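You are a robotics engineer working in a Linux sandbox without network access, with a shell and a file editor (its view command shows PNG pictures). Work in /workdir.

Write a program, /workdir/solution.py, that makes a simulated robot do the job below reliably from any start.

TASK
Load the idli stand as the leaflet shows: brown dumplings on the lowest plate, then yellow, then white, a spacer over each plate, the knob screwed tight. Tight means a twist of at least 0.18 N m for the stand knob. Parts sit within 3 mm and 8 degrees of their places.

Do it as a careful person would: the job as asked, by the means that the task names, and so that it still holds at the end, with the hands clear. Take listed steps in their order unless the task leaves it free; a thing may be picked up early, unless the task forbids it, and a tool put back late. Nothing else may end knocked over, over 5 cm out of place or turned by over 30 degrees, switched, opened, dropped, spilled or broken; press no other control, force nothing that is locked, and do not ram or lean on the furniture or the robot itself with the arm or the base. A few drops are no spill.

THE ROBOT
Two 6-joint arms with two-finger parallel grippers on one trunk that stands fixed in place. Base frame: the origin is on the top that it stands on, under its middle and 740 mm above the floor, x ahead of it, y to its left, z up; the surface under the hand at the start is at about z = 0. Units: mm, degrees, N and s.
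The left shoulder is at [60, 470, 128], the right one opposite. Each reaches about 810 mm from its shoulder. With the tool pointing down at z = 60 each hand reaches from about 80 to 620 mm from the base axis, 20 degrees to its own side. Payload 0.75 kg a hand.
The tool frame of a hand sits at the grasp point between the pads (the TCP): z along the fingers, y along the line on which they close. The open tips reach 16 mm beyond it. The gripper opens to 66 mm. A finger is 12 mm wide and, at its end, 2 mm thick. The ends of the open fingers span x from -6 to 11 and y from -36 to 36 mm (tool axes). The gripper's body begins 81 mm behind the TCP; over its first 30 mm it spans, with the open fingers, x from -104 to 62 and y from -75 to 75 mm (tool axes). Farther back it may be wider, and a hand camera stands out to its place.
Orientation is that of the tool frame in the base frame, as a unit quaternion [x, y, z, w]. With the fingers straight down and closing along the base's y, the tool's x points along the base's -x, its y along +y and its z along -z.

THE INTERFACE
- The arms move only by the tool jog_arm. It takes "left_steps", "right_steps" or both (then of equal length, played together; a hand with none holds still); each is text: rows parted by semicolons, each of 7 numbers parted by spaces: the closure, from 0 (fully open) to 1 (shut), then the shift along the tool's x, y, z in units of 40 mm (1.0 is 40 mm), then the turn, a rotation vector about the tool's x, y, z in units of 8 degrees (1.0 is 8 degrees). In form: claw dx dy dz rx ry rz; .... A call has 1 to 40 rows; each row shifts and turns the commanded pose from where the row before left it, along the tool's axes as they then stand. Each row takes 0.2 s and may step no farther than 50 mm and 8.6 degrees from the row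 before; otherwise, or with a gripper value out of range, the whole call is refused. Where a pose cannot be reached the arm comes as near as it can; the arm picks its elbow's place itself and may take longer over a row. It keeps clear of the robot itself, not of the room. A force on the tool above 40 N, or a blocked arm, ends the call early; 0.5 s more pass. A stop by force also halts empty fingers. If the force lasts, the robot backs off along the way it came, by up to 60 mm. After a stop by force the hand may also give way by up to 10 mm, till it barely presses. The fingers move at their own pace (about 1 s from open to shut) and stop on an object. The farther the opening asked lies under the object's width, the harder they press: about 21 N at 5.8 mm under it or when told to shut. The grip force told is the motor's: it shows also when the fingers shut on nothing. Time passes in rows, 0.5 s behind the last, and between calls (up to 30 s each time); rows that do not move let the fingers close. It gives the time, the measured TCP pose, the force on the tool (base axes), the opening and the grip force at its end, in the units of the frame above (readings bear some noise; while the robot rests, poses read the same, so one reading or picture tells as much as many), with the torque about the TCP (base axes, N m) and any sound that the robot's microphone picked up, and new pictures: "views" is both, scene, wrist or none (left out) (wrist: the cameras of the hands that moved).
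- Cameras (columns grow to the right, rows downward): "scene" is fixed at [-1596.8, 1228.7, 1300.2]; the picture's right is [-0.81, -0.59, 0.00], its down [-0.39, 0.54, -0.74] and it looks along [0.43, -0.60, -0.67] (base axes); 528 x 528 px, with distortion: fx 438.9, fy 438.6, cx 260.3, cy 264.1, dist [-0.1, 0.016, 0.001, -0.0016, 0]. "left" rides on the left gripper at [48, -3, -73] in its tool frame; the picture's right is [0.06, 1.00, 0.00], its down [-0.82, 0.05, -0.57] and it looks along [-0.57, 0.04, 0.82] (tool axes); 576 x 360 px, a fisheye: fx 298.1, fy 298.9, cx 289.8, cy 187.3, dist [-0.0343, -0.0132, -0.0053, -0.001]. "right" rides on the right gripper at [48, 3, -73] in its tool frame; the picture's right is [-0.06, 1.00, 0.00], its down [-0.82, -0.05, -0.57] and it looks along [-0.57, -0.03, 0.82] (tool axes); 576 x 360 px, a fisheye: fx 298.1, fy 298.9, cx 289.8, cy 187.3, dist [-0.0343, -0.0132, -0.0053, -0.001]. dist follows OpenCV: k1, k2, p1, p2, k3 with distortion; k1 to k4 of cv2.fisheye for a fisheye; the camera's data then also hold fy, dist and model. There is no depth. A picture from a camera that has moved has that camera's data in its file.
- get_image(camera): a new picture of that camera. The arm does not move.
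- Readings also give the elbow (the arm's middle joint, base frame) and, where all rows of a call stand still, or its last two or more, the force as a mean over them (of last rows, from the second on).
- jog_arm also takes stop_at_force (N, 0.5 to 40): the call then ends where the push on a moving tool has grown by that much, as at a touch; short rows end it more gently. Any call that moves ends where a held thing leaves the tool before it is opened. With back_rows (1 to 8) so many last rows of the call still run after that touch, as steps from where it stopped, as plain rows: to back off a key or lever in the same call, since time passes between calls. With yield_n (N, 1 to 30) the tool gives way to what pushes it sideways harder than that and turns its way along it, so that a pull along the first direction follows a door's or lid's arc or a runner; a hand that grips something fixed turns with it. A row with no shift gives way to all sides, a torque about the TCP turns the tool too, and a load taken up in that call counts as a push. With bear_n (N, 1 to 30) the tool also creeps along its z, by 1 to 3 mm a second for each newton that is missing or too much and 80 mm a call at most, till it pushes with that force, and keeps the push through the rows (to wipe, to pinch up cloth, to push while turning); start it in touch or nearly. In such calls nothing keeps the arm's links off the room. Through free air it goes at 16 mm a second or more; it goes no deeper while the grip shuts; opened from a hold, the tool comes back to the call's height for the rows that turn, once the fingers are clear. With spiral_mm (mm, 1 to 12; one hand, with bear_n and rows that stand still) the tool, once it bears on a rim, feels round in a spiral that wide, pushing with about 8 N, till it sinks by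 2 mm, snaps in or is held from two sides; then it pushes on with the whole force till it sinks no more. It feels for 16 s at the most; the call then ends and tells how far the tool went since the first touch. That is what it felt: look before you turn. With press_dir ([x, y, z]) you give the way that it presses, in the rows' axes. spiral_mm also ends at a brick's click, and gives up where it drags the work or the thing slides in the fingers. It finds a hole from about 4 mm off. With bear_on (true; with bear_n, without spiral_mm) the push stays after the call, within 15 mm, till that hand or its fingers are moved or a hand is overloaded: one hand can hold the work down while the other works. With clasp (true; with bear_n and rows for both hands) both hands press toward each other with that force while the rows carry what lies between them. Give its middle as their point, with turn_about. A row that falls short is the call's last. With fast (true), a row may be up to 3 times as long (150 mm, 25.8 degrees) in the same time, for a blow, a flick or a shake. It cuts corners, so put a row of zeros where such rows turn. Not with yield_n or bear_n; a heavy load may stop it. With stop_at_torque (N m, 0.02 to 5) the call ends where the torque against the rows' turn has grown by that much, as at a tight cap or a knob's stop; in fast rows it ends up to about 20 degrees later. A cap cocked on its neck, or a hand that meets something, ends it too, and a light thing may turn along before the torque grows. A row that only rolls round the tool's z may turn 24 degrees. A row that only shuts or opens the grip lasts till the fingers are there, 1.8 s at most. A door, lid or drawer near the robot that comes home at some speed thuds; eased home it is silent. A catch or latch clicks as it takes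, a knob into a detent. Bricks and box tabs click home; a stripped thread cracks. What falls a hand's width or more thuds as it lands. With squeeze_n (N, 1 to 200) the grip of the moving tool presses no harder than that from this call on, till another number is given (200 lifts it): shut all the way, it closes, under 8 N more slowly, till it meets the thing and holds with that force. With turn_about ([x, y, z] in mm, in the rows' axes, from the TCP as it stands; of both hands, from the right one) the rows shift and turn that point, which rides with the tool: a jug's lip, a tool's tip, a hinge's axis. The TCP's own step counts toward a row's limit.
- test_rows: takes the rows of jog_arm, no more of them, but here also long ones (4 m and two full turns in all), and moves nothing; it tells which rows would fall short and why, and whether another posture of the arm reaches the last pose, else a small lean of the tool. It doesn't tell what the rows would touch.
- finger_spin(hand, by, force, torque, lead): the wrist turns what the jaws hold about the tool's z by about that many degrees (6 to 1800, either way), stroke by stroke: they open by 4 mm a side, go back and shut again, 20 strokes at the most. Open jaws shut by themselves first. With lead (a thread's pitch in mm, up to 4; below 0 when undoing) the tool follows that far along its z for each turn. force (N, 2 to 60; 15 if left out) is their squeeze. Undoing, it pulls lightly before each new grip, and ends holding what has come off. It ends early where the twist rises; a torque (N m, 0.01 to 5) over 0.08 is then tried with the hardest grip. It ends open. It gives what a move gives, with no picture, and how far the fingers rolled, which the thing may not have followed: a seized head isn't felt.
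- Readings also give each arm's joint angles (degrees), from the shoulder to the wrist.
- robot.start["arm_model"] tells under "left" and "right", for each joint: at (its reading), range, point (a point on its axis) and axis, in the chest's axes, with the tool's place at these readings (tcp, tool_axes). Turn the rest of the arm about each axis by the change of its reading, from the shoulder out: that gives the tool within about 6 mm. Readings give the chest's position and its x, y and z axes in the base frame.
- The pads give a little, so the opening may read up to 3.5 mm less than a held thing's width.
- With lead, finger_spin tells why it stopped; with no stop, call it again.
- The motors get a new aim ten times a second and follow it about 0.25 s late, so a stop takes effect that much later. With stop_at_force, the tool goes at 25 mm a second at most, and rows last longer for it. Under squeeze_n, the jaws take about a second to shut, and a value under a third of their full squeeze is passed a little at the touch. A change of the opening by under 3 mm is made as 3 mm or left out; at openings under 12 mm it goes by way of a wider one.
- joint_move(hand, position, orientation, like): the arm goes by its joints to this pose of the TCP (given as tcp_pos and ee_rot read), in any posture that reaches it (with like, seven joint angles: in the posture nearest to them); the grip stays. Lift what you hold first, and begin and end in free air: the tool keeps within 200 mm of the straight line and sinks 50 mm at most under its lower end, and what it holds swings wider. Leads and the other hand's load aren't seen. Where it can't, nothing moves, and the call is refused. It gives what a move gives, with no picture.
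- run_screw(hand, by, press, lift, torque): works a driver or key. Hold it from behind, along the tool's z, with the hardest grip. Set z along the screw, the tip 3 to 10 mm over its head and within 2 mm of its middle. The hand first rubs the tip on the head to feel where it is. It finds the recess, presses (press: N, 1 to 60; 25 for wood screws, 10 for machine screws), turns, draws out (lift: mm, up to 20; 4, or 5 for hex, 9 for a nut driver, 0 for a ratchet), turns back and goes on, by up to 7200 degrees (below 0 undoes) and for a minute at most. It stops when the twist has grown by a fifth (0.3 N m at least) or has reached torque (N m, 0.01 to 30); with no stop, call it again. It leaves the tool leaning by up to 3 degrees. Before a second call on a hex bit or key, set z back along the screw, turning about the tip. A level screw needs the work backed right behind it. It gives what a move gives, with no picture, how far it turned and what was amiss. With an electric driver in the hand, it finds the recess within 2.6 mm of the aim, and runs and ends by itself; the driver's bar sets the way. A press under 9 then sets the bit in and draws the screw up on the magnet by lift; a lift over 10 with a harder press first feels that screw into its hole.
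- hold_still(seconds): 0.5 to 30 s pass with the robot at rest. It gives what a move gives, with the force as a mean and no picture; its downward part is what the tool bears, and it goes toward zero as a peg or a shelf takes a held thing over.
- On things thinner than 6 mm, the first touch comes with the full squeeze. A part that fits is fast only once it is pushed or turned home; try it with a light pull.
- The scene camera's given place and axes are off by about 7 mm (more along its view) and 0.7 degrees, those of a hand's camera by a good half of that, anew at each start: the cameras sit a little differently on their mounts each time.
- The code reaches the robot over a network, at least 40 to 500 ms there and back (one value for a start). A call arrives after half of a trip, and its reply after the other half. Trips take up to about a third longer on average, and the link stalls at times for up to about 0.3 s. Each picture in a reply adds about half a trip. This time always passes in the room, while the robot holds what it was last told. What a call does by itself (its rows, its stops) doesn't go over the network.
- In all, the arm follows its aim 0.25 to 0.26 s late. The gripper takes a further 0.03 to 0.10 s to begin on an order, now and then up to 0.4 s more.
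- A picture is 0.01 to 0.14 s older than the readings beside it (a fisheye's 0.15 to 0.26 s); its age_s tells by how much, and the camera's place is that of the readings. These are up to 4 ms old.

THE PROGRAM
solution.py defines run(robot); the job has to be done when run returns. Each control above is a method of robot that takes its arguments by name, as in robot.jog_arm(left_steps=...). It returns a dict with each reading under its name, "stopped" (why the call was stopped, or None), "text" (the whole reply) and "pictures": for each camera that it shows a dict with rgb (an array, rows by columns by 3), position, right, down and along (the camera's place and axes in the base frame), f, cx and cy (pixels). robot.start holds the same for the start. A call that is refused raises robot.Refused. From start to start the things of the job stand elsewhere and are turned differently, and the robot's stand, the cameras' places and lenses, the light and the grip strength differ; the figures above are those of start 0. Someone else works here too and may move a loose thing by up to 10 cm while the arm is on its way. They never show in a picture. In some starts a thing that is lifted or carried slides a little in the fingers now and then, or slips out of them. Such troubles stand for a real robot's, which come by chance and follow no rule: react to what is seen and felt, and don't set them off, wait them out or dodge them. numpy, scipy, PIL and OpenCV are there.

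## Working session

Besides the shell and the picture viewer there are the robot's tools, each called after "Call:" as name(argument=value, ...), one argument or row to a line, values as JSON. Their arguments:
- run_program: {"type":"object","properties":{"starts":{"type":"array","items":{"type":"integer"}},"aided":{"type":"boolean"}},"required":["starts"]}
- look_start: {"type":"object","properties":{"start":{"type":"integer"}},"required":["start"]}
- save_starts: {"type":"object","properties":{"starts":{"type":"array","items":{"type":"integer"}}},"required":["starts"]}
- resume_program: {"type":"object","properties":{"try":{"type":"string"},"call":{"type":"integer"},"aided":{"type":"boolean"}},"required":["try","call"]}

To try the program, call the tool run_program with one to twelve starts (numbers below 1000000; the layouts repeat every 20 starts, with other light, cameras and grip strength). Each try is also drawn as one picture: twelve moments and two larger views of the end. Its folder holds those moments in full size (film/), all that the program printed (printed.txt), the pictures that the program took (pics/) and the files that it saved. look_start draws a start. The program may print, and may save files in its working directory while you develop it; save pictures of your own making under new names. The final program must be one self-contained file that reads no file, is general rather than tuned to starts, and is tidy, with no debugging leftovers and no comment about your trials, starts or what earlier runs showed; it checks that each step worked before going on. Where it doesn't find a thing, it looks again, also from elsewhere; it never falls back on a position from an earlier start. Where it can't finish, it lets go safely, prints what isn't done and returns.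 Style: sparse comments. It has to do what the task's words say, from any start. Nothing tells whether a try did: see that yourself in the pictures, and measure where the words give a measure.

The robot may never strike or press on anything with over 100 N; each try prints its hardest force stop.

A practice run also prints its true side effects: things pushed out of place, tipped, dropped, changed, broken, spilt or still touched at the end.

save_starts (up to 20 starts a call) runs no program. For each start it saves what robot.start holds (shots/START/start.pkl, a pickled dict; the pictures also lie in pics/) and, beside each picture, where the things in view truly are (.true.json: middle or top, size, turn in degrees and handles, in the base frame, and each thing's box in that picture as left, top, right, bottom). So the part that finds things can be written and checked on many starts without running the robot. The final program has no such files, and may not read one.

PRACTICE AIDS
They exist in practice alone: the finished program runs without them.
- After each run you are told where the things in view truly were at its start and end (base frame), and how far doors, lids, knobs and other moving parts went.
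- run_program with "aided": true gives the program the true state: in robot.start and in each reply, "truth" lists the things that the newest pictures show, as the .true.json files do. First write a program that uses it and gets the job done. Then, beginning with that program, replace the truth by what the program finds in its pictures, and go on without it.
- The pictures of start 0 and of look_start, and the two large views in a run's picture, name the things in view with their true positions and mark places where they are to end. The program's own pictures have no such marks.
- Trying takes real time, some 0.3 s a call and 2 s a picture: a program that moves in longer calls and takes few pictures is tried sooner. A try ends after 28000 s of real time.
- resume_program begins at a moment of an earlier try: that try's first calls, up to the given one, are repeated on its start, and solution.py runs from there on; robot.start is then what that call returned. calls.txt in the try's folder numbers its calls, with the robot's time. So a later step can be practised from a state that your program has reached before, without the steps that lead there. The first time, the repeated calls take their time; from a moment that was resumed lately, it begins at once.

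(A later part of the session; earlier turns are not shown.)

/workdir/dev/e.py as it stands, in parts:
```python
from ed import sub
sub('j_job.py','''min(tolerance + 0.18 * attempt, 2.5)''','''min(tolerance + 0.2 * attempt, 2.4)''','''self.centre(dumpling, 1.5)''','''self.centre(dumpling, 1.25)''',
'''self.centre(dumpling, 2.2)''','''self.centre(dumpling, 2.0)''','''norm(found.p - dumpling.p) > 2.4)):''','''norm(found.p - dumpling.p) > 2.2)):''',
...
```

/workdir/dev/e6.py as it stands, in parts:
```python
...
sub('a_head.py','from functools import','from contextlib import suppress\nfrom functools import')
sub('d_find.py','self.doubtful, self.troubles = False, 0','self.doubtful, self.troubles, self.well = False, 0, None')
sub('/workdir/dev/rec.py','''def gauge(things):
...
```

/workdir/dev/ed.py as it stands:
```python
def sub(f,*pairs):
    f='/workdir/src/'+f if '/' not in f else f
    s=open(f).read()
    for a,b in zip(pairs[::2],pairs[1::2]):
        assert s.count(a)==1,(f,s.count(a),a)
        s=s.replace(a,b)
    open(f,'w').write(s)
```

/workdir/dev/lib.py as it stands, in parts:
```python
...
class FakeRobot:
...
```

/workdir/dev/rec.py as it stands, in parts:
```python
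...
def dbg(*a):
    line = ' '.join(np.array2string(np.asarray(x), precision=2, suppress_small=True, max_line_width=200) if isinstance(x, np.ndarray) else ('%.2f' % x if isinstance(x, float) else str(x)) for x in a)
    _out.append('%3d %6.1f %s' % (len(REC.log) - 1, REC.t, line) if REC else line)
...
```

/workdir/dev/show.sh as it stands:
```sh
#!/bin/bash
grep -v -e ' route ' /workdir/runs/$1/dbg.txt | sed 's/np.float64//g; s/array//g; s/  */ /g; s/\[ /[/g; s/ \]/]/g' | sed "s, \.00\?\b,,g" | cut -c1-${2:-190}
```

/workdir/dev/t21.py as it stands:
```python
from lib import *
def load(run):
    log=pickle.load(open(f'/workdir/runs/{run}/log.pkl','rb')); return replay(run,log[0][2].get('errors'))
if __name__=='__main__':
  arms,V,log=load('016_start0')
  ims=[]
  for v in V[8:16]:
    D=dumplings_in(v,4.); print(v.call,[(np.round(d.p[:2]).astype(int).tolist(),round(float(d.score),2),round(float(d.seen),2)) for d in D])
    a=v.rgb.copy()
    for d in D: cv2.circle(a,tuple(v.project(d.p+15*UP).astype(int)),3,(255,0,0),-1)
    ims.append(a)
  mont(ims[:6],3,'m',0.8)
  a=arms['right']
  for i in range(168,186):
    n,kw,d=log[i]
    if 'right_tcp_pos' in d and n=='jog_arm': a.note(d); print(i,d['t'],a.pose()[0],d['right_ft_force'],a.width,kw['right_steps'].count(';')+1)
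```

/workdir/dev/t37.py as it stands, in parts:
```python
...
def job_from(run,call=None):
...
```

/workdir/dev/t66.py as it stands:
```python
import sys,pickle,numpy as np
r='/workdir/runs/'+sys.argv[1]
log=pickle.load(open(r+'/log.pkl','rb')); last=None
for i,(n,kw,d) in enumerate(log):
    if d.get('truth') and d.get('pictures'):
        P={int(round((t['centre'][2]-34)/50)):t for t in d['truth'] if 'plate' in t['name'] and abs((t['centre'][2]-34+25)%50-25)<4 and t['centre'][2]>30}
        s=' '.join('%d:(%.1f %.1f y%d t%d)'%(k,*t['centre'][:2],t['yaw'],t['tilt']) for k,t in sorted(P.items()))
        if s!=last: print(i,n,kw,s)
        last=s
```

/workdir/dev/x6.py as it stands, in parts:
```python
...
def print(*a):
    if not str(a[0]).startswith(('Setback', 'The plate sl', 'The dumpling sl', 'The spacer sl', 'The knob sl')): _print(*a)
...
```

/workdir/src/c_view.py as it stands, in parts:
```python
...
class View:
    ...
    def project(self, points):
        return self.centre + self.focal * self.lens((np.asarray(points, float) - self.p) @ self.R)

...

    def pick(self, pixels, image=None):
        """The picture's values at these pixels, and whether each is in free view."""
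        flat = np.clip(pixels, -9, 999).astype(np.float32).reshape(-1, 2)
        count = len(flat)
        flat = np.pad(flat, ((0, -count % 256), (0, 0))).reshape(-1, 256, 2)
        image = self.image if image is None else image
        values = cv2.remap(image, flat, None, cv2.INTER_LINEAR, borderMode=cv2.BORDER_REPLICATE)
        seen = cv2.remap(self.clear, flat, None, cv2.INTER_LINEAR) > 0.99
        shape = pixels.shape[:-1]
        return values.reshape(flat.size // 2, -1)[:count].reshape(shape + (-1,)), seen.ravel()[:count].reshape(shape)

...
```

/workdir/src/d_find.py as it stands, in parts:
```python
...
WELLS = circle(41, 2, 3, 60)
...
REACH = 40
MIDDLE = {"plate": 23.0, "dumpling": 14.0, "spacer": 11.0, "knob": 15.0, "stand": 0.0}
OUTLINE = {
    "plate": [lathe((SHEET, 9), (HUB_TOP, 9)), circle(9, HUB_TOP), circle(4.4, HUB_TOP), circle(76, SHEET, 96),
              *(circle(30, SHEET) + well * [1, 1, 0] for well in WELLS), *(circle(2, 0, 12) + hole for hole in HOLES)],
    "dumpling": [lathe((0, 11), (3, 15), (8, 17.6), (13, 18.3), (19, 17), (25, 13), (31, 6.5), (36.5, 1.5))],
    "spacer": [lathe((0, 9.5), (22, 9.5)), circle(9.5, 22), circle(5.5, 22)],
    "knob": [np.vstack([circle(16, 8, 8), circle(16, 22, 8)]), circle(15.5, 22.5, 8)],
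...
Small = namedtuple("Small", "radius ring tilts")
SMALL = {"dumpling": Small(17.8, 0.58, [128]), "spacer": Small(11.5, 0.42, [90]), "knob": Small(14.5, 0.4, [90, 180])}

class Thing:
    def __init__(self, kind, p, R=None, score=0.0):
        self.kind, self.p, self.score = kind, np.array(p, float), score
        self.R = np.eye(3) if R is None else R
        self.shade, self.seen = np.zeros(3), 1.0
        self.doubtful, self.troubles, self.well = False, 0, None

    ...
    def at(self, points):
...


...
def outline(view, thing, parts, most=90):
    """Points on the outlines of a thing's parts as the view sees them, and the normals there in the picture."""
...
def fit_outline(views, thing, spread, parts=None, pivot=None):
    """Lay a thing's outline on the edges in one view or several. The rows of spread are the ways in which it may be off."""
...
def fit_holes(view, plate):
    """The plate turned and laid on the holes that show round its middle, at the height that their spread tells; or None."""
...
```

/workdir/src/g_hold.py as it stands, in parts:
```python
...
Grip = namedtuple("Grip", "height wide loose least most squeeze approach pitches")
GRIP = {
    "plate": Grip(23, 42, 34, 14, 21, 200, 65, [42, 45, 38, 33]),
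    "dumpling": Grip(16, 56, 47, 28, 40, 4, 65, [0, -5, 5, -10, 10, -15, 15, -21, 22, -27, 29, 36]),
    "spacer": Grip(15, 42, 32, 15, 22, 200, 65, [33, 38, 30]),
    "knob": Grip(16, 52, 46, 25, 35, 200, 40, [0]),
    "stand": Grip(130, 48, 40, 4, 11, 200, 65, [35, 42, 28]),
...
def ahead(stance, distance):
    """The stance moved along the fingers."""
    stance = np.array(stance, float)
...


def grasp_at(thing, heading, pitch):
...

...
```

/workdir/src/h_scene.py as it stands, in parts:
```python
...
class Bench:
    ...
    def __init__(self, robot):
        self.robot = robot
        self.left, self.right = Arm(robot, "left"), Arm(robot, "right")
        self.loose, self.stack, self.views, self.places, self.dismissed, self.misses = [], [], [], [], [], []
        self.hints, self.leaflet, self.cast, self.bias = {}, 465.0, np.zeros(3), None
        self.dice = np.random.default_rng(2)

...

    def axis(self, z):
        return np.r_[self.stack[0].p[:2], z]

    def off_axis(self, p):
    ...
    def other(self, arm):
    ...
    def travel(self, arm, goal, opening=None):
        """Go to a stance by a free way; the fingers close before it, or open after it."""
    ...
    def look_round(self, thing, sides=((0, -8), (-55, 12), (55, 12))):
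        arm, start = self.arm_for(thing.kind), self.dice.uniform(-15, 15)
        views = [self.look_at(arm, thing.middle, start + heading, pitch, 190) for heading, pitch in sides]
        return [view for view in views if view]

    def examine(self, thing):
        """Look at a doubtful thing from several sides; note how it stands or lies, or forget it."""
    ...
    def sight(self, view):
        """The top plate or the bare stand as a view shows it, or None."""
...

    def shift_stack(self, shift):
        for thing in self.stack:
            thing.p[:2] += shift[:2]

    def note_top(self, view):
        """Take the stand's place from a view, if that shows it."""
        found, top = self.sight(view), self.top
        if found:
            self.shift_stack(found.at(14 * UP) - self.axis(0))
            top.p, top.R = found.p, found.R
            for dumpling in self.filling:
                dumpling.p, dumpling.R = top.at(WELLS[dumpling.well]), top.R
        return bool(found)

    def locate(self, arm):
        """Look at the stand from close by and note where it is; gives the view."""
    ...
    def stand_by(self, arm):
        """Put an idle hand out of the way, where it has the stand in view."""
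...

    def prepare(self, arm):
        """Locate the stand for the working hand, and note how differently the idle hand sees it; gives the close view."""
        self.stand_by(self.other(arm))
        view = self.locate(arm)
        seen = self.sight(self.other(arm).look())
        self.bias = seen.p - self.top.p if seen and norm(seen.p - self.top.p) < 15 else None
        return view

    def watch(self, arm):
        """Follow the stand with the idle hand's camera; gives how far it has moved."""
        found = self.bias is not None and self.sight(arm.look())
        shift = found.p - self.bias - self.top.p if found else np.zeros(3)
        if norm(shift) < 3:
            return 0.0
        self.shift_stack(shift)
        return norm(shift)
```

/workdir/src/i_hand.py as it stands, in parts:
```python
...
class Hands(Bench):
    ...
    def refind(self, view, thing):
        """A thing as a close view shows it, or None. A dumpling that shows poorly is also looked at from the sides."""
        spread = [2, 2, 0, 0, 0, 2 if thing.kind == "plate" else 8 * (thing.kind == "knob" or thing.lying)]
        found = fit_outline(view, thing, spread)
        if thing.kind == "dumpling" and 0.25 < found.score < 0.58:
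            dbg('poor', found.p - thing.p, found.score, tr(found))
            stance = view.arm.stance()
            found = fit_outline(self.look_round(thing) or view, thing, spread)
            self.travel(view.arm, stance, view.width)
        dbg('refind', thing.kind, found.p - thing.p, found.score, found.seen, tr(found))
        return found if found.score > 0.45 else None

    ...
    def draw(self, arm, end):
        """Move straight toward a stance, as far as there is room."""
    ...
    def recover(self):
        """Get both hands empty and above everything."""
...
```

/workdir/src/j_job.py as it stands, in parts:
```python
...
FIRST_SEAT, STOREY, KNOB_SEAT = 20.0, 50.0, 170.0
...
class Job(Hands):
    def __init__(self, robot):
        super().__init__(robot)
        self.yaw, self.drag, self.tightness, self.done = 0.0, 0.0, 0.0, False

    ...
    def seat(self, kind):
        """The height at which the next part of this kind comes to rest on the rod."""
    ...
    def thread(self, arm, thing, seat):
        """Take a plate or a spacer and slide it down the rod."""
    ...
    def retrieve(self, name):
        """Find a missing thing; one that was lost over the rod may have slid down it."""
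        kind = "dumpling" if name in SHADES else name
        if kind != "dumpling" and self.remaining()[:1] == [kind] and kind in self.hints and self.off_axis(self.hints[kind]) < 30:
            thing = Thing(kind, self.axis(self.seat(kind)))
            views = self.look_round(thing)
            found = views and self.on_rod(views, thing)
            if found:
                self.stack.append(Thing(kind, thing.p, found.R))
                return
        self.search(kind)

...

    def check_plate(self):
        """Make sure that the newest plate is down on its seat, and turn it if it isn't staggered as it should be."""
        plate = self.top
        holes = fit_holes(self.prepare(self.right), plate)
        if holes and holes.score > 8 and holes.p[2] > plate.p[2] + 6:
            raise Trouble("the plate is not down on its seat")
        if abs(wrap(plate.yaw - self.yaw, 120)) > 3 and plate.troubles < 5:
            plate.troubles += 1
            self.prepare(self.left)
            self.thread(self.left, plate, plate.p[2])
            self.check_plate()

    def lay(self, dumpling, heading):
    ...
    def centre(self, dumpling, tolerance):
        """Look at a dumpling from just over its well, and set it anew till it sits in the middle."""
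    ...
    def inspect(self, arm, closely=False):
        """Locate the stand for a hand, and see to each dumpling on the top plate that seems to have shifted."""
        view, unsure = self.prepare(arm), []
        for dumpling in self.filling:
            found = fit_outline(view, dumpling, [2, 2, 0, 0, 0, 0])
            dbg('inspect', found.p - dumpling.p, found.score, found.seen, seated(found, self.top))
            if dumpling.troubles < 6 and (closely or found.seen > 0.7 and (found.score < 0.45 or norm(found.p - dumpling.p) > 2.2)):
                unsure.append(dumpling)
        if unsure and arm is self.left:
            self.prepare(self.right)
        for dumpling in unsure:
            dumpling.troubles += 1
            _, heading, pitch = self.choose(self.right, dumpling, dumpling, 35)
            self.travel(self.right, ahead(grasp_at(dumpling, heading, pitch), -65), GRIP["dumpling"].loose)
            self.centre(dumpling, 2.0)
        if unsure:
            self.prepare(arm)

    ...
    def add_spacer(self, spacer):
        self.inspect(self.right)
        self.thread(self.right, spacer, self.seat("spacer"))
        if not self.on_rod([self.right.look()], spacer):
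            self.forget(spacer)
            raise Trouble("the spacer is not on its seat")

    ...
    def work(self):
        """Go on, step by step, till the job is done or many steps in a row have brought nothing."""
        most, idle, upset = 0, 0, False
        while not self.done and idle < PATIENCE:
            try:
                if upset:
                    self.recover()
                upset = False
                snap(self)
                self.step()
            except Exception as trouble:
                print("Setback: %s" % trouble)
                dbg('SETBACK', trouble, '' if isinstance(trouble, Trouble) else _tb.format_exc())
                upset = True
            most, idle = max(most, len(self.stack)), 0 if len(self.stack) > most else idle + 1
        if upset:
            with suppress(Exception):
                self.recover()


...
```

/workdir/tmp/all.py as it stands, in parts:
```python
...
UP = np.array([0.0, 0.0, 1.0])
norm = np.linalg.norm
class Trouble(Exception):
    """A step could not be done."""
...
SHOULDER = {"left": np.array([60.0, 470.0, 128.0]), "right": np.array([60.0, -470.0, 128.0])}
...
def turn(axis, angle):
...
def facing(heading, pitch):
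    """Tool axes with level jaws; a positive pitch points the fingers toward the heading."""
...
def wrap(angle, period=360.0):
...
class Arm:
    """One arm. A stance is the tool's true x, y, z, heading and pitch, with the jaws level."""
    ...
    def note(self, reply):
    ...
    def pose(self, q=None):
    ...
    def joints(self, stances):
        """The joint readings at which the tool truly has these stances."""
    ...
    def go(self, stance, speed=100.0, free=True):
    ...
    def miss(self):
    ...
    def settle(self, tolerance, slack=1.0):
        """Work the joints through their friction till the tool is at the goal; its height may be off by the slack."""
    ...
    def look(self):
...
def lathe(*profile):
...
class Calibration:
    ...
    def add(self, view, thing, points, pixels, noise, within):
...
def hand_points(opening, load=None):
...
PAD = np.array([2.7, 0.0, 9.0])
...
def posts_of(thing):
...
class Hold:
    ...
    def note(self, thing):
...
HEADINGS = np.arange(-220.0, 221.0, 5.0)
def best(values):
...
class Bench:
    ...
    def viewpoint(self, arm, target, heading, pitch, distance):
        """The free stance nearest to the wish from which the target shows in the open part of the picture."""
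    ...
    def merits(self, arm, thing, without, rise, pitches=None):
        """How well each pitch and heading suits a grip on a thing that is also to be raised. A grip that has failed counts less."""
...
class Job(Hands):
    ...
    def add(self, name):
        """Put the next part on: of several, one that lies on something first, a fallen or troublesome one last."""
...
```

```bash
cd /workdir/dev; ./show.sh 041_start233 170 | awk '$1>600 && $1<870' | grep -v settled | cut -c1-150; python3 t66.py 041_start233 | awk '$1>590 && $1<900'
```

```text
605 838.0 sight right plate [0.34 -0.24 0.] 0.76 0.99 146.73 11 0.20 T(-0.6 0.7 0.0 y0 t0)
609 845.4 on rod knob [2.57 0.36 5.15] 0.77 1.00 -0.69 [0. 0.06 -0.11] T(-3.2 0.3 -5.6 t0)
614 850.1 friction 0.06
620 856.3 knob grip 29.30 [0.32 0.09 1.09] [259.99 -13.01 189.57]
622 860.2 stroke 0.02 [0.11 -0.29 3.61]
623 863.0 stroke 0.06 [-0.98 -0.19 3.42]
624 865.9 stroke 0.03 [-0.59 -0.59 3.01]
631 878.8 knob grip 28.10 [0.31 -1. 0.09] [259.99 -14.1 188.96]
633 882.8 stroke 0.01 [0.01 -1.39 2.6]
634 885.5 stroke 0.00 [-0.49 -1.29 2.2]
635 888.3 stroke 0.05 [-0.59 -1.39 1.9]
639 898.8 knob grip 30.80 [1.62 -0.82 0.14] [261.29 -13.92 190.64]
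641 902.8 stroke 0.05 [0.32 -1.82 2.96]
642 905.6 stroke 0.03 [-3.47 -0.31 2.91]
643 908.4 stroke 0.09 [0.82 -1.71 2.76]
650 921.6 knob grip 29.40 [4.81 -3.2 -0.26] [264.48 -16.3 188.21]
652 925.6 stroke 0.06 [1.51 -2.98 2.4]
653 928.4 stroke 0.03 [-2.79 -0.88 2.13]
654 931.1 stroke 0.05 [-1.49 -0.18 1.93]
660 943.8 knob grip 29.80 [2.72 -2.11 -0.53] [262.39 -15.21 189.44]
662 947.8 stroke 0.07 [-0.28 -2.9 2.11]
663 950.5 stroke 0.05 [-3.48 -0.4 1.94]
664 953.3 stroke 0.04 [-1.08 -0.79 1.82]
672 967.2 knob grip 30.80 [2.22 -1.32 -0.23] [261.89 -14.42 189.64]
674 971.1 stroke 0.05 [-0.78 -2.2 2.4]
675 973.9 stroke 0.03 [-3.58 -0.11 2.34]
676 976.7 stroke -0.02 [-2.68 0.9 2.14]
685 991.1 knob grip 29.60 [0.52 -0.51 -0.41] [260.19 -13.61 189.56]
687 995.0 stroke 0.06 [-1.78 -1.3 2.42]
688 997.8 stroke 0.05 [-4.58 0.5 2.06]
689 1000.8 stroke 0.07 [-2.68 0.61 1.75]
695 1012.9 knob grip 30.20 [1.3 0.2 -0.12] [260.98 -12.9 187.75]
697 1016.8 stroke 0.03 [-1.79 -1.28 2.43]
698 1019.7 stroke 0.09 [-5.49 1.52 2.08]
699 1022.5 stroke 0.12 [-1.79 -0.28 2.34]
708 1037.3 knob grip 0.00 [-0.58 -0.7 -0.38] [259.09 -13.8 188.87]
708 1037.3 SETBACK the fingers missed the knob 
711 1041.8 SNAP 711 16
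721 1059.5 on rod knob [0.46 0. 1.17] 0.33 1.00 -1.34 [0. 0.07 -0.16] T(27.9 14.7 -8.7 t0)
739 1087.3 small 0.39
739 1087.3 examine knob [322.6 6.16 124.5] 3
751 1104.9 small 0.37
751 1104.9 examine knob [282.3 -1.41 124.5] 3
760 1121.1 small 0.42
760 1121.1 examine knob [440.38 -106.15 3.5] 3
784 1158.1 no view right [140. 62.14 10.] -29.51 -8 270
797 1177.7 SETBACK a knob is not to be found 
800 1182.5 SNAP 800 16
809 1193.7 no view right [260.24 154.5 18.5] -60.46 12 190
812 1196.7 small 0.33
812 1196.7 examine knob [260.24 154.5 3.5] 2
856 1263.6 small 0.42
856 1263.6 examine knob [326.83 19.23 124.5] 3
867 1282.7 small 0.18
867 1282.7 examine knob [417.84 54.05 3.5] 3
715 get_image {'camera': 'right'} 0:(288.0 2.0 y-114 t0) 1:(289.0 2.0 y-176 t0) 2:(288.0 2.0 y-117 t0)
733 get_image {'camera': 'right'} 0:(288.0 0.0 y-116 t0) 1:(289.0 0.0 y-177 t0) 2:(288.0 0.0 y-118 t0)
781 get_image {'camera': 'right'} 0:(288.0 0.0 y-116 t0) 1:(288.0 0.0 y-177 t0) 2:(288.0 0.0 y-118 t0)
859 get_image {'camera': 'right'} 0:(289.0 0.0 y-115 t0) 1:(289.0 0.0 y-176 t0) 2:(288.0 0.0 y-117 t0)
867 get_image {'camera': 'right'} 0:(289.0 -9.0 y-122 t0) 1:(289.0 -9.0 y176 t0) 2:(289.0 -9.0 y-125 t0)
```

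```bash
cd /workdir/dev; cat t65.py; python3 - <<'E'
from t21 import *
log=pickle.load(open('/workdir/runs/041_start233/log.pkl','rb'))
a=Arm(FakeRobot(log[0][2]),'right'); a.errors=log[0][2]['errors']['right']
for i in range(674,712):
    n,kw,d=log[i]
    if 'right_tcp_pos' in d:
        a.note(d); print(i,n,d['t'],a.pose()[0],'q6 %.0f'%np.degrees(a.q[5]),d['right_ft_force'],d['right_moment'],a.width,kw.get('right_steps','').count(';')+1,d.get('stopped'),[ (k,v) for k,v in d.items() if 'sound' in k or 'hear' in k])
E
ls /workdir/runs/041_start233/
```

```text
from t21 import *
for r in sorted(glob.glob('/workdir/runs/%s*'%sys.argv[1])):
    log=pickle.load(open(r+'/log.pkl','rb')); a=Arm(FakeRobot(log[0][2]),'right'); a.errors=log[0][2]['errors']['right']; out=[]; prev=None
    for i,(n,kw,d) in enumerate(log):
        if 'right_tcp_pos' in d:
            a.note(d); p=a.pose()[0]
            if kw.get('right_steps','').count(';')==32 and abs(p[2]-189)<6 and np.degrees(a.q[5])<-100 and 40<a.width<50:
                out.append('%.0f,%.0f(%.0f,%.0f)'%(*(p-prev)[:2],*(a.read_p-pr)[:2])); P=p; Q=np.degrees(a.q)
            prev=p; pr=a.read_p
    if out: print(r[-8:],P[:2].round(),Q[[0,2,4]].round(),' '.join(out))
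674 jog_arm 971.1 [258.9  -15.3  189.27] q6 -47 [-0.5, -3.7, -2.3] [-0.06, -0.01, 0.11] 30.6 11 None []
675 jog_arm 973.9 [256.09 -13.21 189.2 ] q6 43 [-2.7, -2.3, -3.5] [0.07, 0.06, 0.09] 30.6 11 None []
676 jog_arm 976.7 [256.99 -12.2  189.  ] q6 133 [-1.0, -1.5, -2.9] [0.14, 0.05, 0.04] 30.4 11 None []
677 jog_arm 977.7 [257.49 -12.5  189.  ] q6 134 [1.1, 2.7, 1.1] [-0.04, 0.04, 0.08] 46.4 1 None []
678 jog_arm 984.8 [257.39 -13.8  188.89] q6 -136 [-1.0, -1.5, -1.4] [-0.04, -0.02, -0.09] 46.4 33 None []
679 jog_arm 986.0 [258.59 -12.42 189.88] q6 -136 [-3.6, -8.8, -3.6] [0.11, 0.01, 0.01] 46.4 3 None []
680 jog_arm 986.8 [258.2  -13.12 190.68] q6 -136 [-3.7, -7.0, -3.3] [0.1, 0.01, -0.07] 46.4 1 None []
681 jog_arm 987.6 [259.5  -12.74 191.46] q6 -136 [-4.0, -8.8, -3.3] [0.06, -0.04, 0.03] 46.4 1 None []
682 jog_arm 988.3 [260.4  -13.04 191.55] q6 -136 [0.0, 1.1, 0.7] [0.06, 0.0, 0.01] 46.4 1 None []
683 jog_arm 989.1 [260.1  -12.94 191.55] q6 -136 [1.8, 5.6, 1.0] [-0.01, 0.03, 0.09] 46.4 1 None []
684 jog_arm 989.9 [259.29 -12.82 189.97] q6 -136 [2.8, 7.5, 2.6] [-0.06, 0.04, -0.03] 46.4 1 None []
685 jog_arm 991.1 [260.19 -13.61 189.56] q6 -136 [3.9, 8.3, 4.8] [-0.02, 0.1, 0.03] 29.6 1 None []
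686 jog_arm 992.2 [260.19 -13.7  189.47] q6 -136 [4.0, 8.1, 6.6] [-0.18, 0.06, 0.0] 29.6 3 None []
687 jog_arm 995.0 [257.9  -14.4  189.39] q6 -47 [-1.7, -2.1, 0.6] [0.16, -0.21, 0.12] 29.6 11 None []
688 jog_arm 997.8 [255.09 -12.6  189.03] q6 43 [-1.7, -2.8, 0.0] [0.03, 0.11, 0.11] 29.6 11 None []
689 jog_arm 1000.8 [256.99 -12.49 188.71] q6 134 [-1.7, -3.1, -0.5] [0.21, 0.0, 0.13] 29.6 11 None []
690 jog_arm 1001.8 [257.49 -12.79 188.71] q6 134 [0.5, 4.0, 0.8] [-0.03, 0.08, 0.04] 45.8 1 None []
691 jog_arm 1009.0 [258.09 -13.69 188.9 ] q6 -136 [-1.0, 0.3, 0.5] [0.03, 0.04, -0.07] 45.8 33 None []
692 jog_arm 1010.1 [258.68 -12.59 188.19] q6 -136 [-2.0, -8.0, -2.7] [0.09, -0.02, -0.06] 45.8 3 None []
693 jog_arm 1010.9 [258.78 -12.59 188.29] q6 -136 [-2.3, -7.0, -2.8] [-0.03, 0.06, -0.09] 45.8 1 None []
694 jog_arm 1011.7 [259.48 -12.7  187.87] q6 -136 [-4.3, -8.9, -3.4] [0.05, -0.05, -0.08] 45.8 1 None []
695 jog_arm 1012.9 [260.98 -12.9  187.75] q6 -136 [-1.4, -2.7, 1.6] [-0.05, 0.08, -0.06] 30.2 1 None []
696 jog_arm 1014.0 [260.98 -12.89 187.66] q6 -136 [4.5, 8.8, 6.6] [-0.13, 0.07, 0.01] 30.2 3 None []
697 jog_arm 1016.8 [257.89 -14.38 187.29] q6 -47 [1.2, 2.2, 4.0] [-0.12, 0.11, 0.09] 30.2 11 None []
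698 jog_arm 1019.7 [254.18 -11.57 186.95] q6 43 [0.7, 5.1, 3.0] [-0.16, -0.02, 0.15] 30.2 11 None []
699 jog_arm 1022.5 [257.88 -13.38 187.2 ] q6 133 [0.9, 4.0, -0.4] [-0.05, 0.07, 0.17] 28.3 11 None []
700 jog_arm 1023.4 [258.38 -13.48 187.2 ] q6 133 [-0.1, 2.4, 0.6] [-0.04, 0.04, 0.06] 46.4 1 None []
701 jog_arm 1030.6 [270.28 -17.97 188.58] q6 -135 [3.7, 1.5, 2.9] [0.03, 0.09, -0.11] 46.2 33 None []
702 jog_arm 1031.8 [269.38 -16.89 188.88] q6 -136 [-1.4, -9.5, -3.1] [0.08, 0.07, -0.09] 46.2 3 None []
703 jog_arm 1032.6 [268.48 -16.39 188.89] q6 -136 [-1.1, -7.2, -1.4] [0.13, 0.13, -0.03] 46.2 1 None []
704 jog_arm 1033.5 [264.98 -15.01 189.01] q6 -136 [-2.2, -8.8, -3.1] [0.07, -0.04, -0.13] 46.2 1 None []
705 jog_arm 1034.3 [261.59 -13.31 189.34] q6 -136 [6.5, 9.0, 4.3] [-0.03, 0.14, -0.04] 46.2 1 None []
706 jog_arm 1035.1 [261.19 -13.21 189.35] q6 -136 [5.9, 7.7, 3.9] [0.06, 0.08, 0.01] 46.2 1 None []
707 jog_arm 1035.9 [260.69 -13.11 189.25] q6 -136 [7.2, 7.9, 3.4] [0.08, 0.06, 0.0] 46.2 1 None []
708 jog_arm 1037.3 [259.09 -13.8  188.87] q6 -136 [2.1, 0.2, -1.5] [0.04, 0.01, 0.0] 0.0 1 None []
709 hold_still 1038.8 [258.99 -13.81 188.98] q6 -136 [3.3, 3.3, -0.4] [0.02, 0.04, -0.03] 0.0 1 None []
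710 jog_arm 1040.2 [257.82 -11.96 220.57] q6 -136 [-2.4, -8.4, -3.6] [0.13, -0.04, -0.01] 0.0 4 None []
711 hold_still 1041.8 [257.82 -11.86 220.57] q6 -136 [-2.3, -7.5, -3.8] [0.11, -0.05, -0.03] 0.0 1 None []
calls.txt
dbg.txt
film
film.png
log.pkl
pics
printed.txt
snaps.pkl
solution.py
```

```bash
cd /workdir/dev; cp -r ../src ../tmp/src_ctx8_start; python3 - <<'E'
from ed import sub
sub('d_find.py','"knob": Small(14.5, 0.4, [90, 180])','"knob": Small(14.5, 0.5, [90, 180])',
 'MIDDLE = {"plate": 23.0, "dumpling": 14.0,','MIDDLE = {"plate": 23.0, "hub": 23.0, "dumpling": 14.0,')
sub('g_hold.py','''    "dumpling": Grip(16,''','''    "hub": Grip(24, 34, 28, 14, 21, 200, 55, [30, 35, 25, 40]),
    "dumpling": Grip(16,''')
E
cat > t69.py <<'E'
from t37 import *
for r in sorted(glob.glob('/workdir/runs/041*')+glob.glob('/workdir/runs/03[2-4]*')):
    run=r.split('/')[-1]
    if not os.path.exists(r+'/snaps.pkl'): continue
    job,calls=job_from(run); seen=set(); out=[]
    for c in calls:
        job,_=job_from(run,c); n=len(job.stack)
        if n in (10,15) and n not in seen and not hasattr(job,'x'):
            seen.add(n); job.misses=[]
            plate=job.top; job.left.q=job.left.joints(job.viewpoint(job.left,plate.p,0,22,480))
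            res=[]
            for dy in range(0,120,20):
                plate.R=turn(2,np.radians(20))@plate.R
                for d in job.filling: d.p=plate.at(WELLS[d.well])
                m=job.merits(job.right,Thing('hub',plate.p),[plate,job.stack[0]],0); k,j=best(m)
                res.append('%.0f/%d/%d'%(m.max(),GRIP['hub'].pitches[k],wrap(HEADINGS[j]-plate.yaw,120)))
            out.append(' '.join(res))
    print(run[-8:],round(norm((job.stack[0].p-SHOULDER['right'])[:2])),' | '.join(out))
E
python3 t69.py
```

```text
start103 495 -inf/30/-44 -inf/30/55 -inf/30/35 -inf/30/15 -inf/30/-4 -inf/30/-24 | -inf/30/14 -inf/30/-5 -inf/30/-25 -inf/30/-45 -inf/30/54 -inf/30/34
start106 498 -inf/30/29 -inf/30/9 -inf/30/-10 -inf/30/-30 -inf/30/-50 -inf/30/49
start109 471 -inf/30/-28 -inf/30/-48 -inf/30/51 -inf/30/31 -inf/30/11 -inf/30/-8 | -inf/30/29 -inf/30/9 -inf/30/-10 -inf/30/-30 -inf/30/-50 -inf/30/49
start110 471 -inf/30/-29 -inf/30/-49 -inf/30/50 -inf/30/30 -inf/30/10 -inf/30/-9 | -inf/30/30 -inf/30/10 -inf/30/-9 -inf/30/-29 -inf/30/-49 -inf/30/50
start111 491 -inf/30/29 -inf/30/9 -inf/30/-10 -inf/30/-30 -inf/30/-50 -inf/30/49 | -inf/30/-31 -inf/30/-51 -inf/30/48 -inf/30/28 -inf/30/8 -inf/30/-11
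start113 514 -inf/30/-59 -inf/30/40 -inf/30/20 -inf/30/0 -inf/30/-19 -inf/30/-39 | -inf/30/0 -inf/30/-19 -inf/30/-39 -inf/30/-59 -inf/30/40 -inf/30/20
start106 490 -inf/30/-45 -inf/30/54 -inf/30/34 -inf/30/14 -inf/30/-5 -inf/30/-25 | -inf/30/13 -inf/30/-6 -inf/30/-26 -inf/30/-46 -inf/30/53 -inf/30/33
start110 470 -inf/30/-31 -inf/30/-51 -inf/30/48 -inf/30/28 -inf/30/8 -inf/30/-11 | -inf/30/28 -inf/30/8 -inf/30/-11 -inf/30/-31 -inf/30/-51 -inf/30/48
start113 502 -inf/30/44 -inf/30/24 -inf/30/4 -inf/30/-15 -inf/30/-35 -inf/30/-55 | -inf/30/-15 -inf/30/-35 -inf/30/-55 -inf/30/44 -inf/30/24 -inf/30/4
start114 467 -inf/30/-29 -inf/30/-49 -inf/30/50 -inf/30/30 -inf/30/10 -inf/30/-9 | -inf/30/29 -inf/30/9 -inf/30/-10 -inf/30/-30 -inf/30/-50 -inf/30/49
start116 471 -inf/30/-29 -inf/30/-49 -inf/30/50 -inf/30/30 -inf/30/10 -inf/30/-9 | -inf/30/31 -inf/30/11 -inf/30/-8 -inf/30/-28 -inf/30/-48 -inf/30/51
start117 472 
start115 469 -inf/30/-23 -inf/30/-43 -inf/30/56 -inf/30/36 -inf/30/16 -inf/30/-3 | -inf/30/36 -inf/30/16 -inf/30/-3 -inf/30/-23 -inf/30/-43 -inf/30/56
start117 471 -inf/30/-27 -inf/30/-47 -inf/30/52 -inf/30/32 -inf/30/12 -inf/30/-7 | -inf/30/32 -inf/30/12 -inf/30/-7 -inf/30/-27 -inf/30/-47 -inf/30/52
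start118 476 
start119 442 -inf/30/-47 -inf/30/52 -inf/30/32 -inf/30/12 -inf/30/-7 -inf/30/-27 | -inf/30/13 -inf/30/-6 -inf/30/-26 -inf/30/-46 -inf/30/53 -inf/30/33
start225 476 -inf/30/-30 -inf/30/-50 -inf/30/49 -inf/30/29 -inf/30/9 -inf/30/-10 | -inf/30/29 -inf/30/9 -inf/30/-10 -inf/30/-30 -inf/30/-50 -inf/30/49
start226 490 -inf/30/-33 -inf/30/-53 -inf/30/46 -inf/30/26 -inf/30/6 -inf/30/-13 | -inf/30/14 -inf/30/-5 -inf/30/-25 -inf/30/-45 -inf/30/54 -inf/30/34
start228 480 -inf/30/26 -inf/30/6 -inf/30/-13 -inf/30/-33 -inf/30/-53 -inf/30/46 | -inf/30/-33 -inf/30/-53 -inf/30/46 -inf/30/26 -inf/30/6 -inf/30/-13
start229 469 -inf/30/-27 -inf/30/-47 -inf/30/52 -inf/30/32 -inf/30/12 -inf/30/-7 | -inf/30/34 -inf/30/14 -inf/30/-5 -inf/30/-25 -inf/30/-45 -inf/30/54
start230 466 -inf/30/-34 -inf/30/-54 -inf/30/45 -inf/30/25 -inf/30/5 -inf/30/-14 | -inf/30/26 -inf/30/6 -inf/30/-13 -inf/30/-33 -inf/30/-53 -inf/30/46
start231 500 -inf/30/33 -inf/30/13 -inf/30/-6 -inf/30/-26 -inf/30/-46 -inf/30/53 | -inf/30/-25 -inf/30/-45 -inf/30/54 -inf/30/34 -inf/30/14 -inf/30/-5
start232 470 -inf/30/-28 -inf/30/-48 -inf/30/51 -inf/30/31 -inf/30/11 -inf/30/-8 | -inf/30/31 -inf/30/11 -inf/30/-8 -inf/30/-28 -inf/30/-48 -inf/30/51
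start233 499 -inf/30/32 -inf/30/12 -inf/30/-7 -inf/30/-27 -inf/30/-47 -inf/30/52 | -inf/30/-26 -inf/30/-46 -inf/30/53 -inf/30/33 -inf/30/13 -inf/30/-6
```

```bash
cd /workdir/dev; cat > t70.py <<'E'
from lib import *
prof=np.array([(0, 11), (3, 15), (8, 17.6), (13, 18.3), (19, 17), (25, 13), (31, 6.5), (36.5, 1.5)])
zs=np.linspace(0,36.5,20); D=np.vstack([lathe(*[(z,np.interp(z,*prof.T)) for z in zs])+w for w in WELLS]); T=cKDTree(D)
posts=np.array([p for w in WELLS for p in posts_of(Thing('dumpling',w))])
for height,op in ((24,28),(27,28),(27,26),(29,26)):
  for pitch in (0,15,25,30,35,42):
    row=[];row2=[]
    for h in range(0,61,10):
        R=facing(h,pitch); P=height*UP-R@PAD+hand_points(op)@R.T
        row.append(T.query(P)[0].min())
        row2.append(min(np.maximum(np.hypot(P[:,0]-x,P[:,1]-y)-r,P[:,2]-t).min() for x,y,r,t in posts))
    print(height,op,pitch,np.round(row,1),np.round(row2,1),'tip z %.1f'%P[:,2].min())
E
python3 t70.py
```

```text
24 28 0 [4.8 4.6 5.5 5.9 5.5 4.9 5.6] [3. 3. 3. 3. 3. 3. 3.] tip z 17.0
24 28 15 [6.  6.  6.5 5.9 4.3 3.6 4.3] [5.  4.  3.1 3.  1.  1.  1. ] tip z 15.9
24 28 25 [5.8 6.  6.6 5.2 3.6 3.  2.6] [4.6 4.3 3.  3.  0.9 0.1 0.2] tip z 15.4
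24 28 30 [5.8 6.  6.7 4.9 3.2 2.3 1.3] [ 4.4  4.5  2.9  2.9  0.9 -1.1 -1.2] tip z 15.3
24 28 35 [5.9 6.2 6.7 4.7 2.7 0.1 0.5] [ 4.3  4.7  2.9  2.9  0.9 -1.7 -2.6] tip z 15.2
24 28 42 [6.  6.4 4.4 2.9 1.4 1.3 2.2] [ 4.2  3.9  2.2  2.2 -0.3 -2.3 -3. ] tip z 15.3
27 28 0 [6.5 6.2 7.1 7.6 7.1 6.5 7.3] [6.  5.5 5.9 6.  5.9 5.7 6. ] tip z 20.0
27 28 15 [6.7 6.7 7.5 7.6 5.9 5.2 5.9] [5.  5.  5.9 4.  4.  4.  4. ] tip z 18.9
27 28 25 [6.6 6.7 7.8 6.9 5.2 4.6 4.6] [4.6 4.8 5.9 3.  2.6 2.6 2.6] tip z 18.4
27 28 30 [6.6 6.9 8.  6.5 4.8 4.1 3.4] [4.4 4.7 5.9 3.  1.9 1.8 1.8] tip z 18.3
27 28 35 [6.8 7.1 7.8 6.1 4.5 3.  2.5] [4.3 4.7 5.9 2.9 1.3 0.4 0.4] tip z 18.2
27 28 42 [7.3 7.6 6.9 4.8 1.7 0.8 0.7] [ 4.2  4.6  5.2  2.8 -0.3 -1.7 -1.7] tip z 18.3
27 26 0 [7.1 7.  7.9 8.4 7.9 7.3 7.9] [6. 6. 6. 6. 6. 6. 6.] tip z 20.0
27 26 15 [7.5 7.6 8.4 8.4 6.8 6.  6.5] [5.9 6.  6.1 4.  4.  4.  4. ] tip z 18.9
27 26 25 [7.3 7.6 8.8 7.7 6.  5.3 5.2] [5.5 5.8 6.  3.9 2.6 2.6 2.6] tip z 18.4
27 26 30 [7.4 7.8 8.9 7.3 5.7 4.7 4.1] [5.3 5.7 5.9 3.9 1.9 1.8 1.8] tip z 18.3
27 26 35 [7.6 8.  8.7 6.9 5.  3.1 2.9] [5.2 5.6 5.9 3.9 1.9 0.4 0.4] tip z 18.2
27 26 42 [8.  8.3 6.7 4.8 1.8 0.4 1.2] [ 5.1  5.2  5.2  3.8  0.2 -1.7 -1.7] tip z 18.3
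29 26 0 [8.2 8.1 8.5 9.5 8.5 8.2 8.6] [6.8 6.5 6.9 8.  6.9 6.6 7. ] tip z 22.0
29 26 15 [8.  8.1 8.9 9.  7.9 7.2 7.6] [5.9 6.  6.8 6.  6.  6.  6. ] tip z 20.9
29 26 25 [8.1 8.4 9.4 8.8 7.1 6.3 6.7] [5.5 5.8 6.8 4.6 4.6 4.6 4.6] tip z 20.4
29 26 30 [8.3 8.6 9.4 8.4 6.8 6.  5.4] [5.3 5.7 6.8 3.9 3.8 3.8 3.8] tip z 20.3
29 26 35 [8.6 9.  9.1 8.  6.4 4.8 4.3] [5.2 5.6 6.7 3.9 2.4 2.4 2.4] tip z 20.2
29 26 42 [9.1 9.5 8.  6.2 3.2 1.7 2.7] [5.1 5.4 6.5 3.8 1.2 0.3 0.3] tip z 20.3
```

```bash
cd /workdir/dev; python3 - <<'E'
from ed import sub
sub('g_hold.py','"hub": Grip(24, 34, 28, 14, 21, 200, 55, [30, 35, 25, 40]),','"hub": Grip(26, 34, 28, 14, 21, 200, 55, [30, 25, 35]),')
sub('c_view.py','''    def pick(self, pixels, image=None):''','''    def hide(self, things):
        """Count what these things cover as unseen."""
        for thing in things:
            pixels = np.int32(self.project(outline(self, thing, OUTLINE[thing.kind][:1])[0]).round())
            cv2.fillPoly(self.clear, [pixels], 0)
            cv2.polylines(self.clear, [pixels], True, 0, 11)
        return self

    def pick(self, pixels, image=None):''')
sub('h_scene.py',
'''self.hints, self.leaflet, self.cast, self.bias = {}, 465.0, np.zeros(3), None''',
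'''self.hints, self.leaflet, self.cast, self.bias, self.yaw = {}, 465.0, np.zeros(3), None, 0.0''',
'''    def axis(self, z):''','''    def screens(self, thing):
        """The parts on the rod that may hide a dumpling on the top plate."""
        above = self.stack[self.stack.index(self.top):] if thing.kind == "dumpling" and self.stack else []
        return [part for part in above if part.kind in ("spacer", "knob")]

    def axis(self, z):''',
'''        return [view for view in views if view]

''','''        return [view.hide(self.screens(thing)) for view in views if view]

''',
'''    def shift_stack(self, shift):
        for thing in self.stack:
            thing.p[:2] += shift[:2]

    def note_top(self, view):
        """Take the stand's place from a view, if that shows it."""
        found, top = self.sight(view), self.top
        if found:
            self.shift_stack(found.at(14 * UP) - self.axis(0))
            top.p, top.R = found.p, found.R
            for dumpling in self.filling:
                dumpling.p, dumpling.R = top.at(WELLS[dumpling.well]), top.R
        return bool(found)
''','''    def adopt(self, found):
        """Take the stand's place from a sighting of its top. If it has been moved far, all of it has turned alike."""
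        top, shift = self.top, (found.at(14 * UP) - self.axis(0))[:2]
        if norm(shift) > 8:
            self.yaw += found.yaw - top.yaw
        for p in [thing.p for thing in self.stack] + [p for p in self.hints.values() if self.off_axis(p) < 30]:
            p[:2] += shift
        top.p, top.R = found.p, found.R
        for dumpling in self.filling:
            dumpling.p, dumpling.R = top.at(WELLS[dumpling.well]), top.R

    def note_top(self, view):
        """Take the stand's place from a view, if that shows it."""
        found = self.sight(view)
        if found:
            self.adopt(found)
        return bool(found)
''',
'''    def prepare(self, arm):
        """Locate the stand for the working hand, and note how differently the idle hand sees it; gives the close view."""
        self.stand_by(self.other(arm))
        view = self.locate(arm)
        seen = self.sight(self.other(arm).look())
''','''    def glance(self, arm):
        """Look at the stand from afar, and follow it if it has been moved; gives the sighting."""
        self.stand_by(arm)
        seen = self.sight(arm.look())
        if seen and norm(seen.p - self.top.p) > 12:
            self.adopt(Thing(seen.kind, seen.p, seen.R))
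        return seen

    def prepare(self, arm):
        """Locate the stand for the working hand, and note how differently the idle hand sees it; gives the close view."""
        seen = self.glance(self.other(arm))
        view = self.locate(arm)
''',
'''        shift = found.p - self.bias - self.top.p if found else np.zeros(3)
        if norm(shift) < 3:
            return 0.0
        self.shift_stack(shift)
        return norm(shift)''','''        moved = norm(found.p - self.bias - self.top.p) if found else 0.0
        if moved > 3:
            self.adopt(Thing(found.kind, found.p - self.bias, found.R))
        return moved''')
sub('i_hand.py','found = fit_outline(view, thing, spread)\n        if thing.kind','found = fit_outline(view.hide(self.screens(thing)), thing, spread)\n        if thing.kind')
sub('j_job.py',
'self.yaw, self.drag, self.tightness, self.done = 0.0, 0.0, 0.0, False','self.drag, self.tightness, self.done = 0.0, 0.0, False',
'''            thing = Thing(kind, self.axis(self.seat(kind)))
''','''            thing = Thing(kind, self.axis(self.seat(kind) - 3 * (kind == "knob")))
''',
'''    def check_plate(self):
        """Make sure that the newest plate is down on its seat, and turn it if it isn't staggered as it should be."""
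        plate = self.top
        holes = fit_holes(self.prepare(self.right), plate)
        if holes and holes.score > 8 and holes.p[2] > plate.p[2] + 6:
            raise Trouble("the plate is not down on its seat")
        if abs(wrap(plate.yaw - self.yaw, 120)) > 3 and plate.troubles < 5:
            plate.troubles += 1
            self.prepare(self.left)
            self.thread(self.left, plate, plate.p[2])
            self.check_plate()
''','''    def turn_plate(self, angle):
        """Turn the top plate by its hub, with the fingers on either side of a well."""
        arm, grip, hub = self.right, GRIP["hub"], Thing("hub", self.top.p)
        aside = np.abs(wrap(HEADINGS - self.top.yaw, 120))
        merits = np.where(aside < 28, self.merits(arm, hub, self.stack, 0) - aside / 10, -np.inf)
        if not np.isfinite(merits.max()):
            raise Trouble("the right hand has no good grip on the hub")
        k, j = best(merits)
        dbg('turn plate', angle, merits.max(), HEADINGS[j], grip.pitches[k])
        self.travel(arm, ahead(grasp_at(hub, HEADINGS[j], grip.pitches[k]), -65), grip.loose)
        self.note_top(arm.look())
        if norm(self.top.p - hub.p) > 7:
            raise Trouble("the stand has been moved")
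        start, end = grasp_at(Thing("hub", self.top.p), HEADINGS[j] + np.array([0, angle]), grip.pitches[k])
        arm.go(start, 60)
        arm.settle(1.0)
        arm.grip(0)
        dbg('hub', arm.width, arm.miss())
        arm.go(end, 25, free=False)
        arm.grip(grip.loose)
        self.draw(arm, ahead(end, -grip.approach))

    def stagger(self):
        """Bring the top plate's wells midway between those below, if they aren't; tells whether it was turned."""
        plate, turned = self.top, False
        while plate.p[2] > STOREY and plate.turns < 7 and abs(wrap(self.yaw - plate.yaw, 120)) > 3.5 + 0.5 * plate.turns:
            plate.turns, turned = plate.turns + 1, True
            self.turn_plate(np.clip(wrap(self.yaw - plate.yaw, 120), -20, 20))
            self.locate(self.right)
        return turned

    def check_plate(self):
        holes = fit_holes(self.prepare(self.right), self.top)
        if holes and holes.score > 8 and holes.p[2] > self.top.p[2] + 6:
            raise Trouble("the plate is not down on its seat")
        self.stagger()
''',
'''            found = fit_outline(view, dumpling, [2, 2, 0, 0, 0, 0])
''','''            found = fit_outline(view.hide(self.screens(dumpling)), dumpling, [2, 2, 0, 0, 0, 0])
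''',
'''            self.centre(dumpling, 2.0)''','''            self.centre(dumpling, 2.3 if closely else 2.0)''',
'''        self.inspect(self.right)
        self.thread(self.right, spacer''','''        self.inspect(self.right)
        while self.stagger():
            self.inspect(self.right)
        self.thread(self.right, spacer''',
'''                    self.recover()
                upset = False
''','''                    self.recover()
                    with suppress(Trouble):
                        if self.stack:
                            self.glance(self.left)
                upset = False
''')
sub('d_find.py','self.doubtful, self.troubles, self.well = False, 0, None','self.doubtful, self.troubles, self.turns, self.well = False, 0, 0, None')
E
sed -i "s/m=job.merits(job.right,Thing('hub',plate.p),\[plate,job.stack\[0\]\],0)/aside=np.abs(wrap(HEADINGS-plate.yaw,120)); m=np.where(aside<28,job.merits(job.right,Thing('hub',plate.p),job.stack,0)-aside\/10,-np.inf)/" t69.py; python3 t69.py; grep -n "def restore" -A25 rec.py; grep -n "def snap" -A12 rec.py
```

```text
start103 495 16/30/0 15/25/0 14/25/0 14/25/0 14/30/0 15/25/0 | 14/30/0 14/30/0 15/25/0 16/30/0 15/30/0 15/25/0
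start106 498 14/25/0 14/30/0 14/30/0 15/30/4 16/30/0 15/25/0
start109 471 15/30/1 15/30/-3 15/25/1 14/25/1 14/30/1 14/30/1 | 14/25/0 14/30/0 14/30/0 16/30/0 16/30/0 15/25/0
start110 471 15/25/0 16/30/0 15/25/0 14/25/0 14/30/0 14/30/0 | 15/25/0 14/30/0 14/30/0 15/25/0 16/30/0 15/30/0
start111 491 14/25/0 14/30/0 14/30/0 15/30/4 15/30/0 15/25/0 | 15/30/3 15/30/-1 15/30/-1 14/25/-1 14/30/-1 14/30/-1
start113 514 15/30/0 15/25/0 14/25/0 14/30/0 14/30/0 16/30/0 | 14/30/0 14/25/0 16/30/0 15/30/0 15/30/0 14/30/0
start106 490 16/30/0 15/25/0 14/25/0 14/25/0 14/30/0 15/25/4 | 14/30/-1 14/30/-1 15/25/3 16/30/-1 15/30/-1 15/25/-1
start110 470 15/30/3 15/30/-1 15/25/-1 14/25/-1 14/30/-1 14/30/-1 | 14/25/-1 14/30/-1 14/30/-1 15/30/3 16/30/-1 15/25/-1
start113 502 15/25/0 14/25/0 14/30/0 14/30/0 14/30/9 15/30/0 | 14/30/0 14/30/9 15/30/0 15/30/0 15/25/0 14/30/0
start114 467 15/30/0 15/30/0 15/25/0 14/25/0 14/30/0 14/30/0 | 14/25/0 14/30/0 14/30/0 16/30/0 16/30/0 15/25/0
start116 471 16/30/0 15/30/0 15/25/0 14/25/0 14/30/0 15/25/0 | 14/25/1 14/30/1 15/25/1 16/30/1 15/30/-3 14/25/1
start117 472 
start115 469 15/30/1 15/30/1 15/25/1 14/25/1 14/25/1 15/25/1 | 14/25/1 14/25/1 15/30/1 15/30/1 15/30/-3 15/25/1
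start117 471 15/30/2 15/30/-2 15/25/-2 14/25/-2 14/25/-2 14/25/2 | 14/25/-2 14/30/2 14/25/2 15/30/2 15/30/-2 15/30/-2
start118 476 
start119 442 15/30/-2 14/25/-2 14/25/-2 14/25/2 15/25/2 16/30/2 | 14/25/-1 15/25/-1 16/30/-1 15/30/-1 15/25/-1 14/25/-1
start225 476 15/30/4 15/30/0 15/25/0 14/25/0 14/30/0 14/30/0 | 14/25/0 14/30/0 14/30/0 15/30/4 16/30/0 15/30/0
start226 490 15/30/6 15/30/1 15/25/1 14/25/1 14/30/1 14/30/1 | 14/30/0 14/30/0 14/25/0 16/30/0 15/30/0 15/25/0
start228 480 14/25/1 14/25/1 15/25/1 16/30/1 15/30/-3 14/25/1 | 16/30/1 15/30/-3 14/25/-3 14/30/1 14/25/1 15/30/1
start229 469 15/30/2 16/30/-2 15/25/-2 14/25/-2 14/25/-2 14/30/-2 | 15/25/0 14/30/0 14/30/0 15/25/0 16/30/0 15/30/0
start230 466 16/30/0 15/30/0 15/25/0 14/25/0 14/30/0 14/30/0 | 14/25/1 14/30/1 14/30/1 16/30/1 15/30/1 15/25/1
start231 500 14/25/-1 14/25/-1 14/30/-1 15/25/3 16/30/-1 15/25/-1 | 15/25/4 16/30/0 15/30/0 14/25/0 14/30/0 14/30/0
start232 470 15/30/1 15/30/1 15/25/1 14/25/1 14/30/1 14/30/1 | 14/25/1 14/30/1 14/30/1 15/30/1 15/30/-3 15/25/1
start233 499 14/25/-2 14/25/2 14/30/2 14/30/2 15/30/2 15/30/-2 | 14/25/-1 15/30/3 15/30/-1 15/25/-1 14/30/-1 14/30/-1
71:def restore(robot, blob, base):
72-    import base64
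73-    s = _pickle.loads(base64.b64decode(blob)); job = Job(robot); vars(job).update(s['state']); _G[:] = s['G']; REC.base = base
74-    job.loose, job.stack, job.places = ([_thing(d) for d in s[k]] for k in ('loose', 'stack', 'places'))
75-    for a in (job.left, job.right): vars(a).update(s['arms'][a.side])
76-    REC.log[0][2]['errors'] = {'left': job.left.errors, 'right': job.right.errors}
77-    return job
78-
79-def knobs():
80-    if not REC.truth: return ""
81-    d = REC.r.get_image(camera='scene'); REC.log.append(('get_image', {}, {'truth': d.get('truth')}))
82-    return [(t['name'][5:10], t['centre'], t['yaw'], t['tilt']) for t in d.get('truth') or [] if 'stand' in t['name'] or 'plate' in t['name'] and t['centre'][2] > 120] if REC.truth else ''
64:def snap(job):
65-    if job.left.hold or job.right.hold or not job.places: return
66-    state = {k: v for k, v in vars(job).items() if k not in ('robot', 'left', 'right', 'views', 'loose', 'stack', 'places', 'dismissed')}
67-    _snaps[len(REC.log) - 1 + REC.base] = _pickle.dumps(dict(state=state, G=list(_G), loose=[_plain(t) for t in job.loose], stack=[_plain(t) for t in job.stack], places=[_plain(t) for t in job.places],
68-        arms={a.side: {k: getattr(a, k) for k in ('errors', 'closure', 'command', 'goal', 'way')} for a in (job.left, job.right)}))
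69-    dbg('SNAP', len(REC.log) - 1 + REC.base, len(job.stack))
70-    _pickle.dump(_snaps, open('snaps.pkl', 'wb'))
71-def restore(robot, blob, base):
72-    import base64
73-    s = _pickle.loads(base64.b64decode(blob)); job = Job(robot); vars(job).update(s['state']); _G[:] = s['G']; REC.base = base
74-    job.loose, job.stack, job.places = ([_thing(d) for d in s[k]] for k in ('loose', 'stack', 'places'))
75-    for a in (job.left, job.right): vars(a).update(s['arms'][a.side])
76-    REC.log[0][2]['errors'] = {'left': job.left.errors, 'right': job.right.errors}
```

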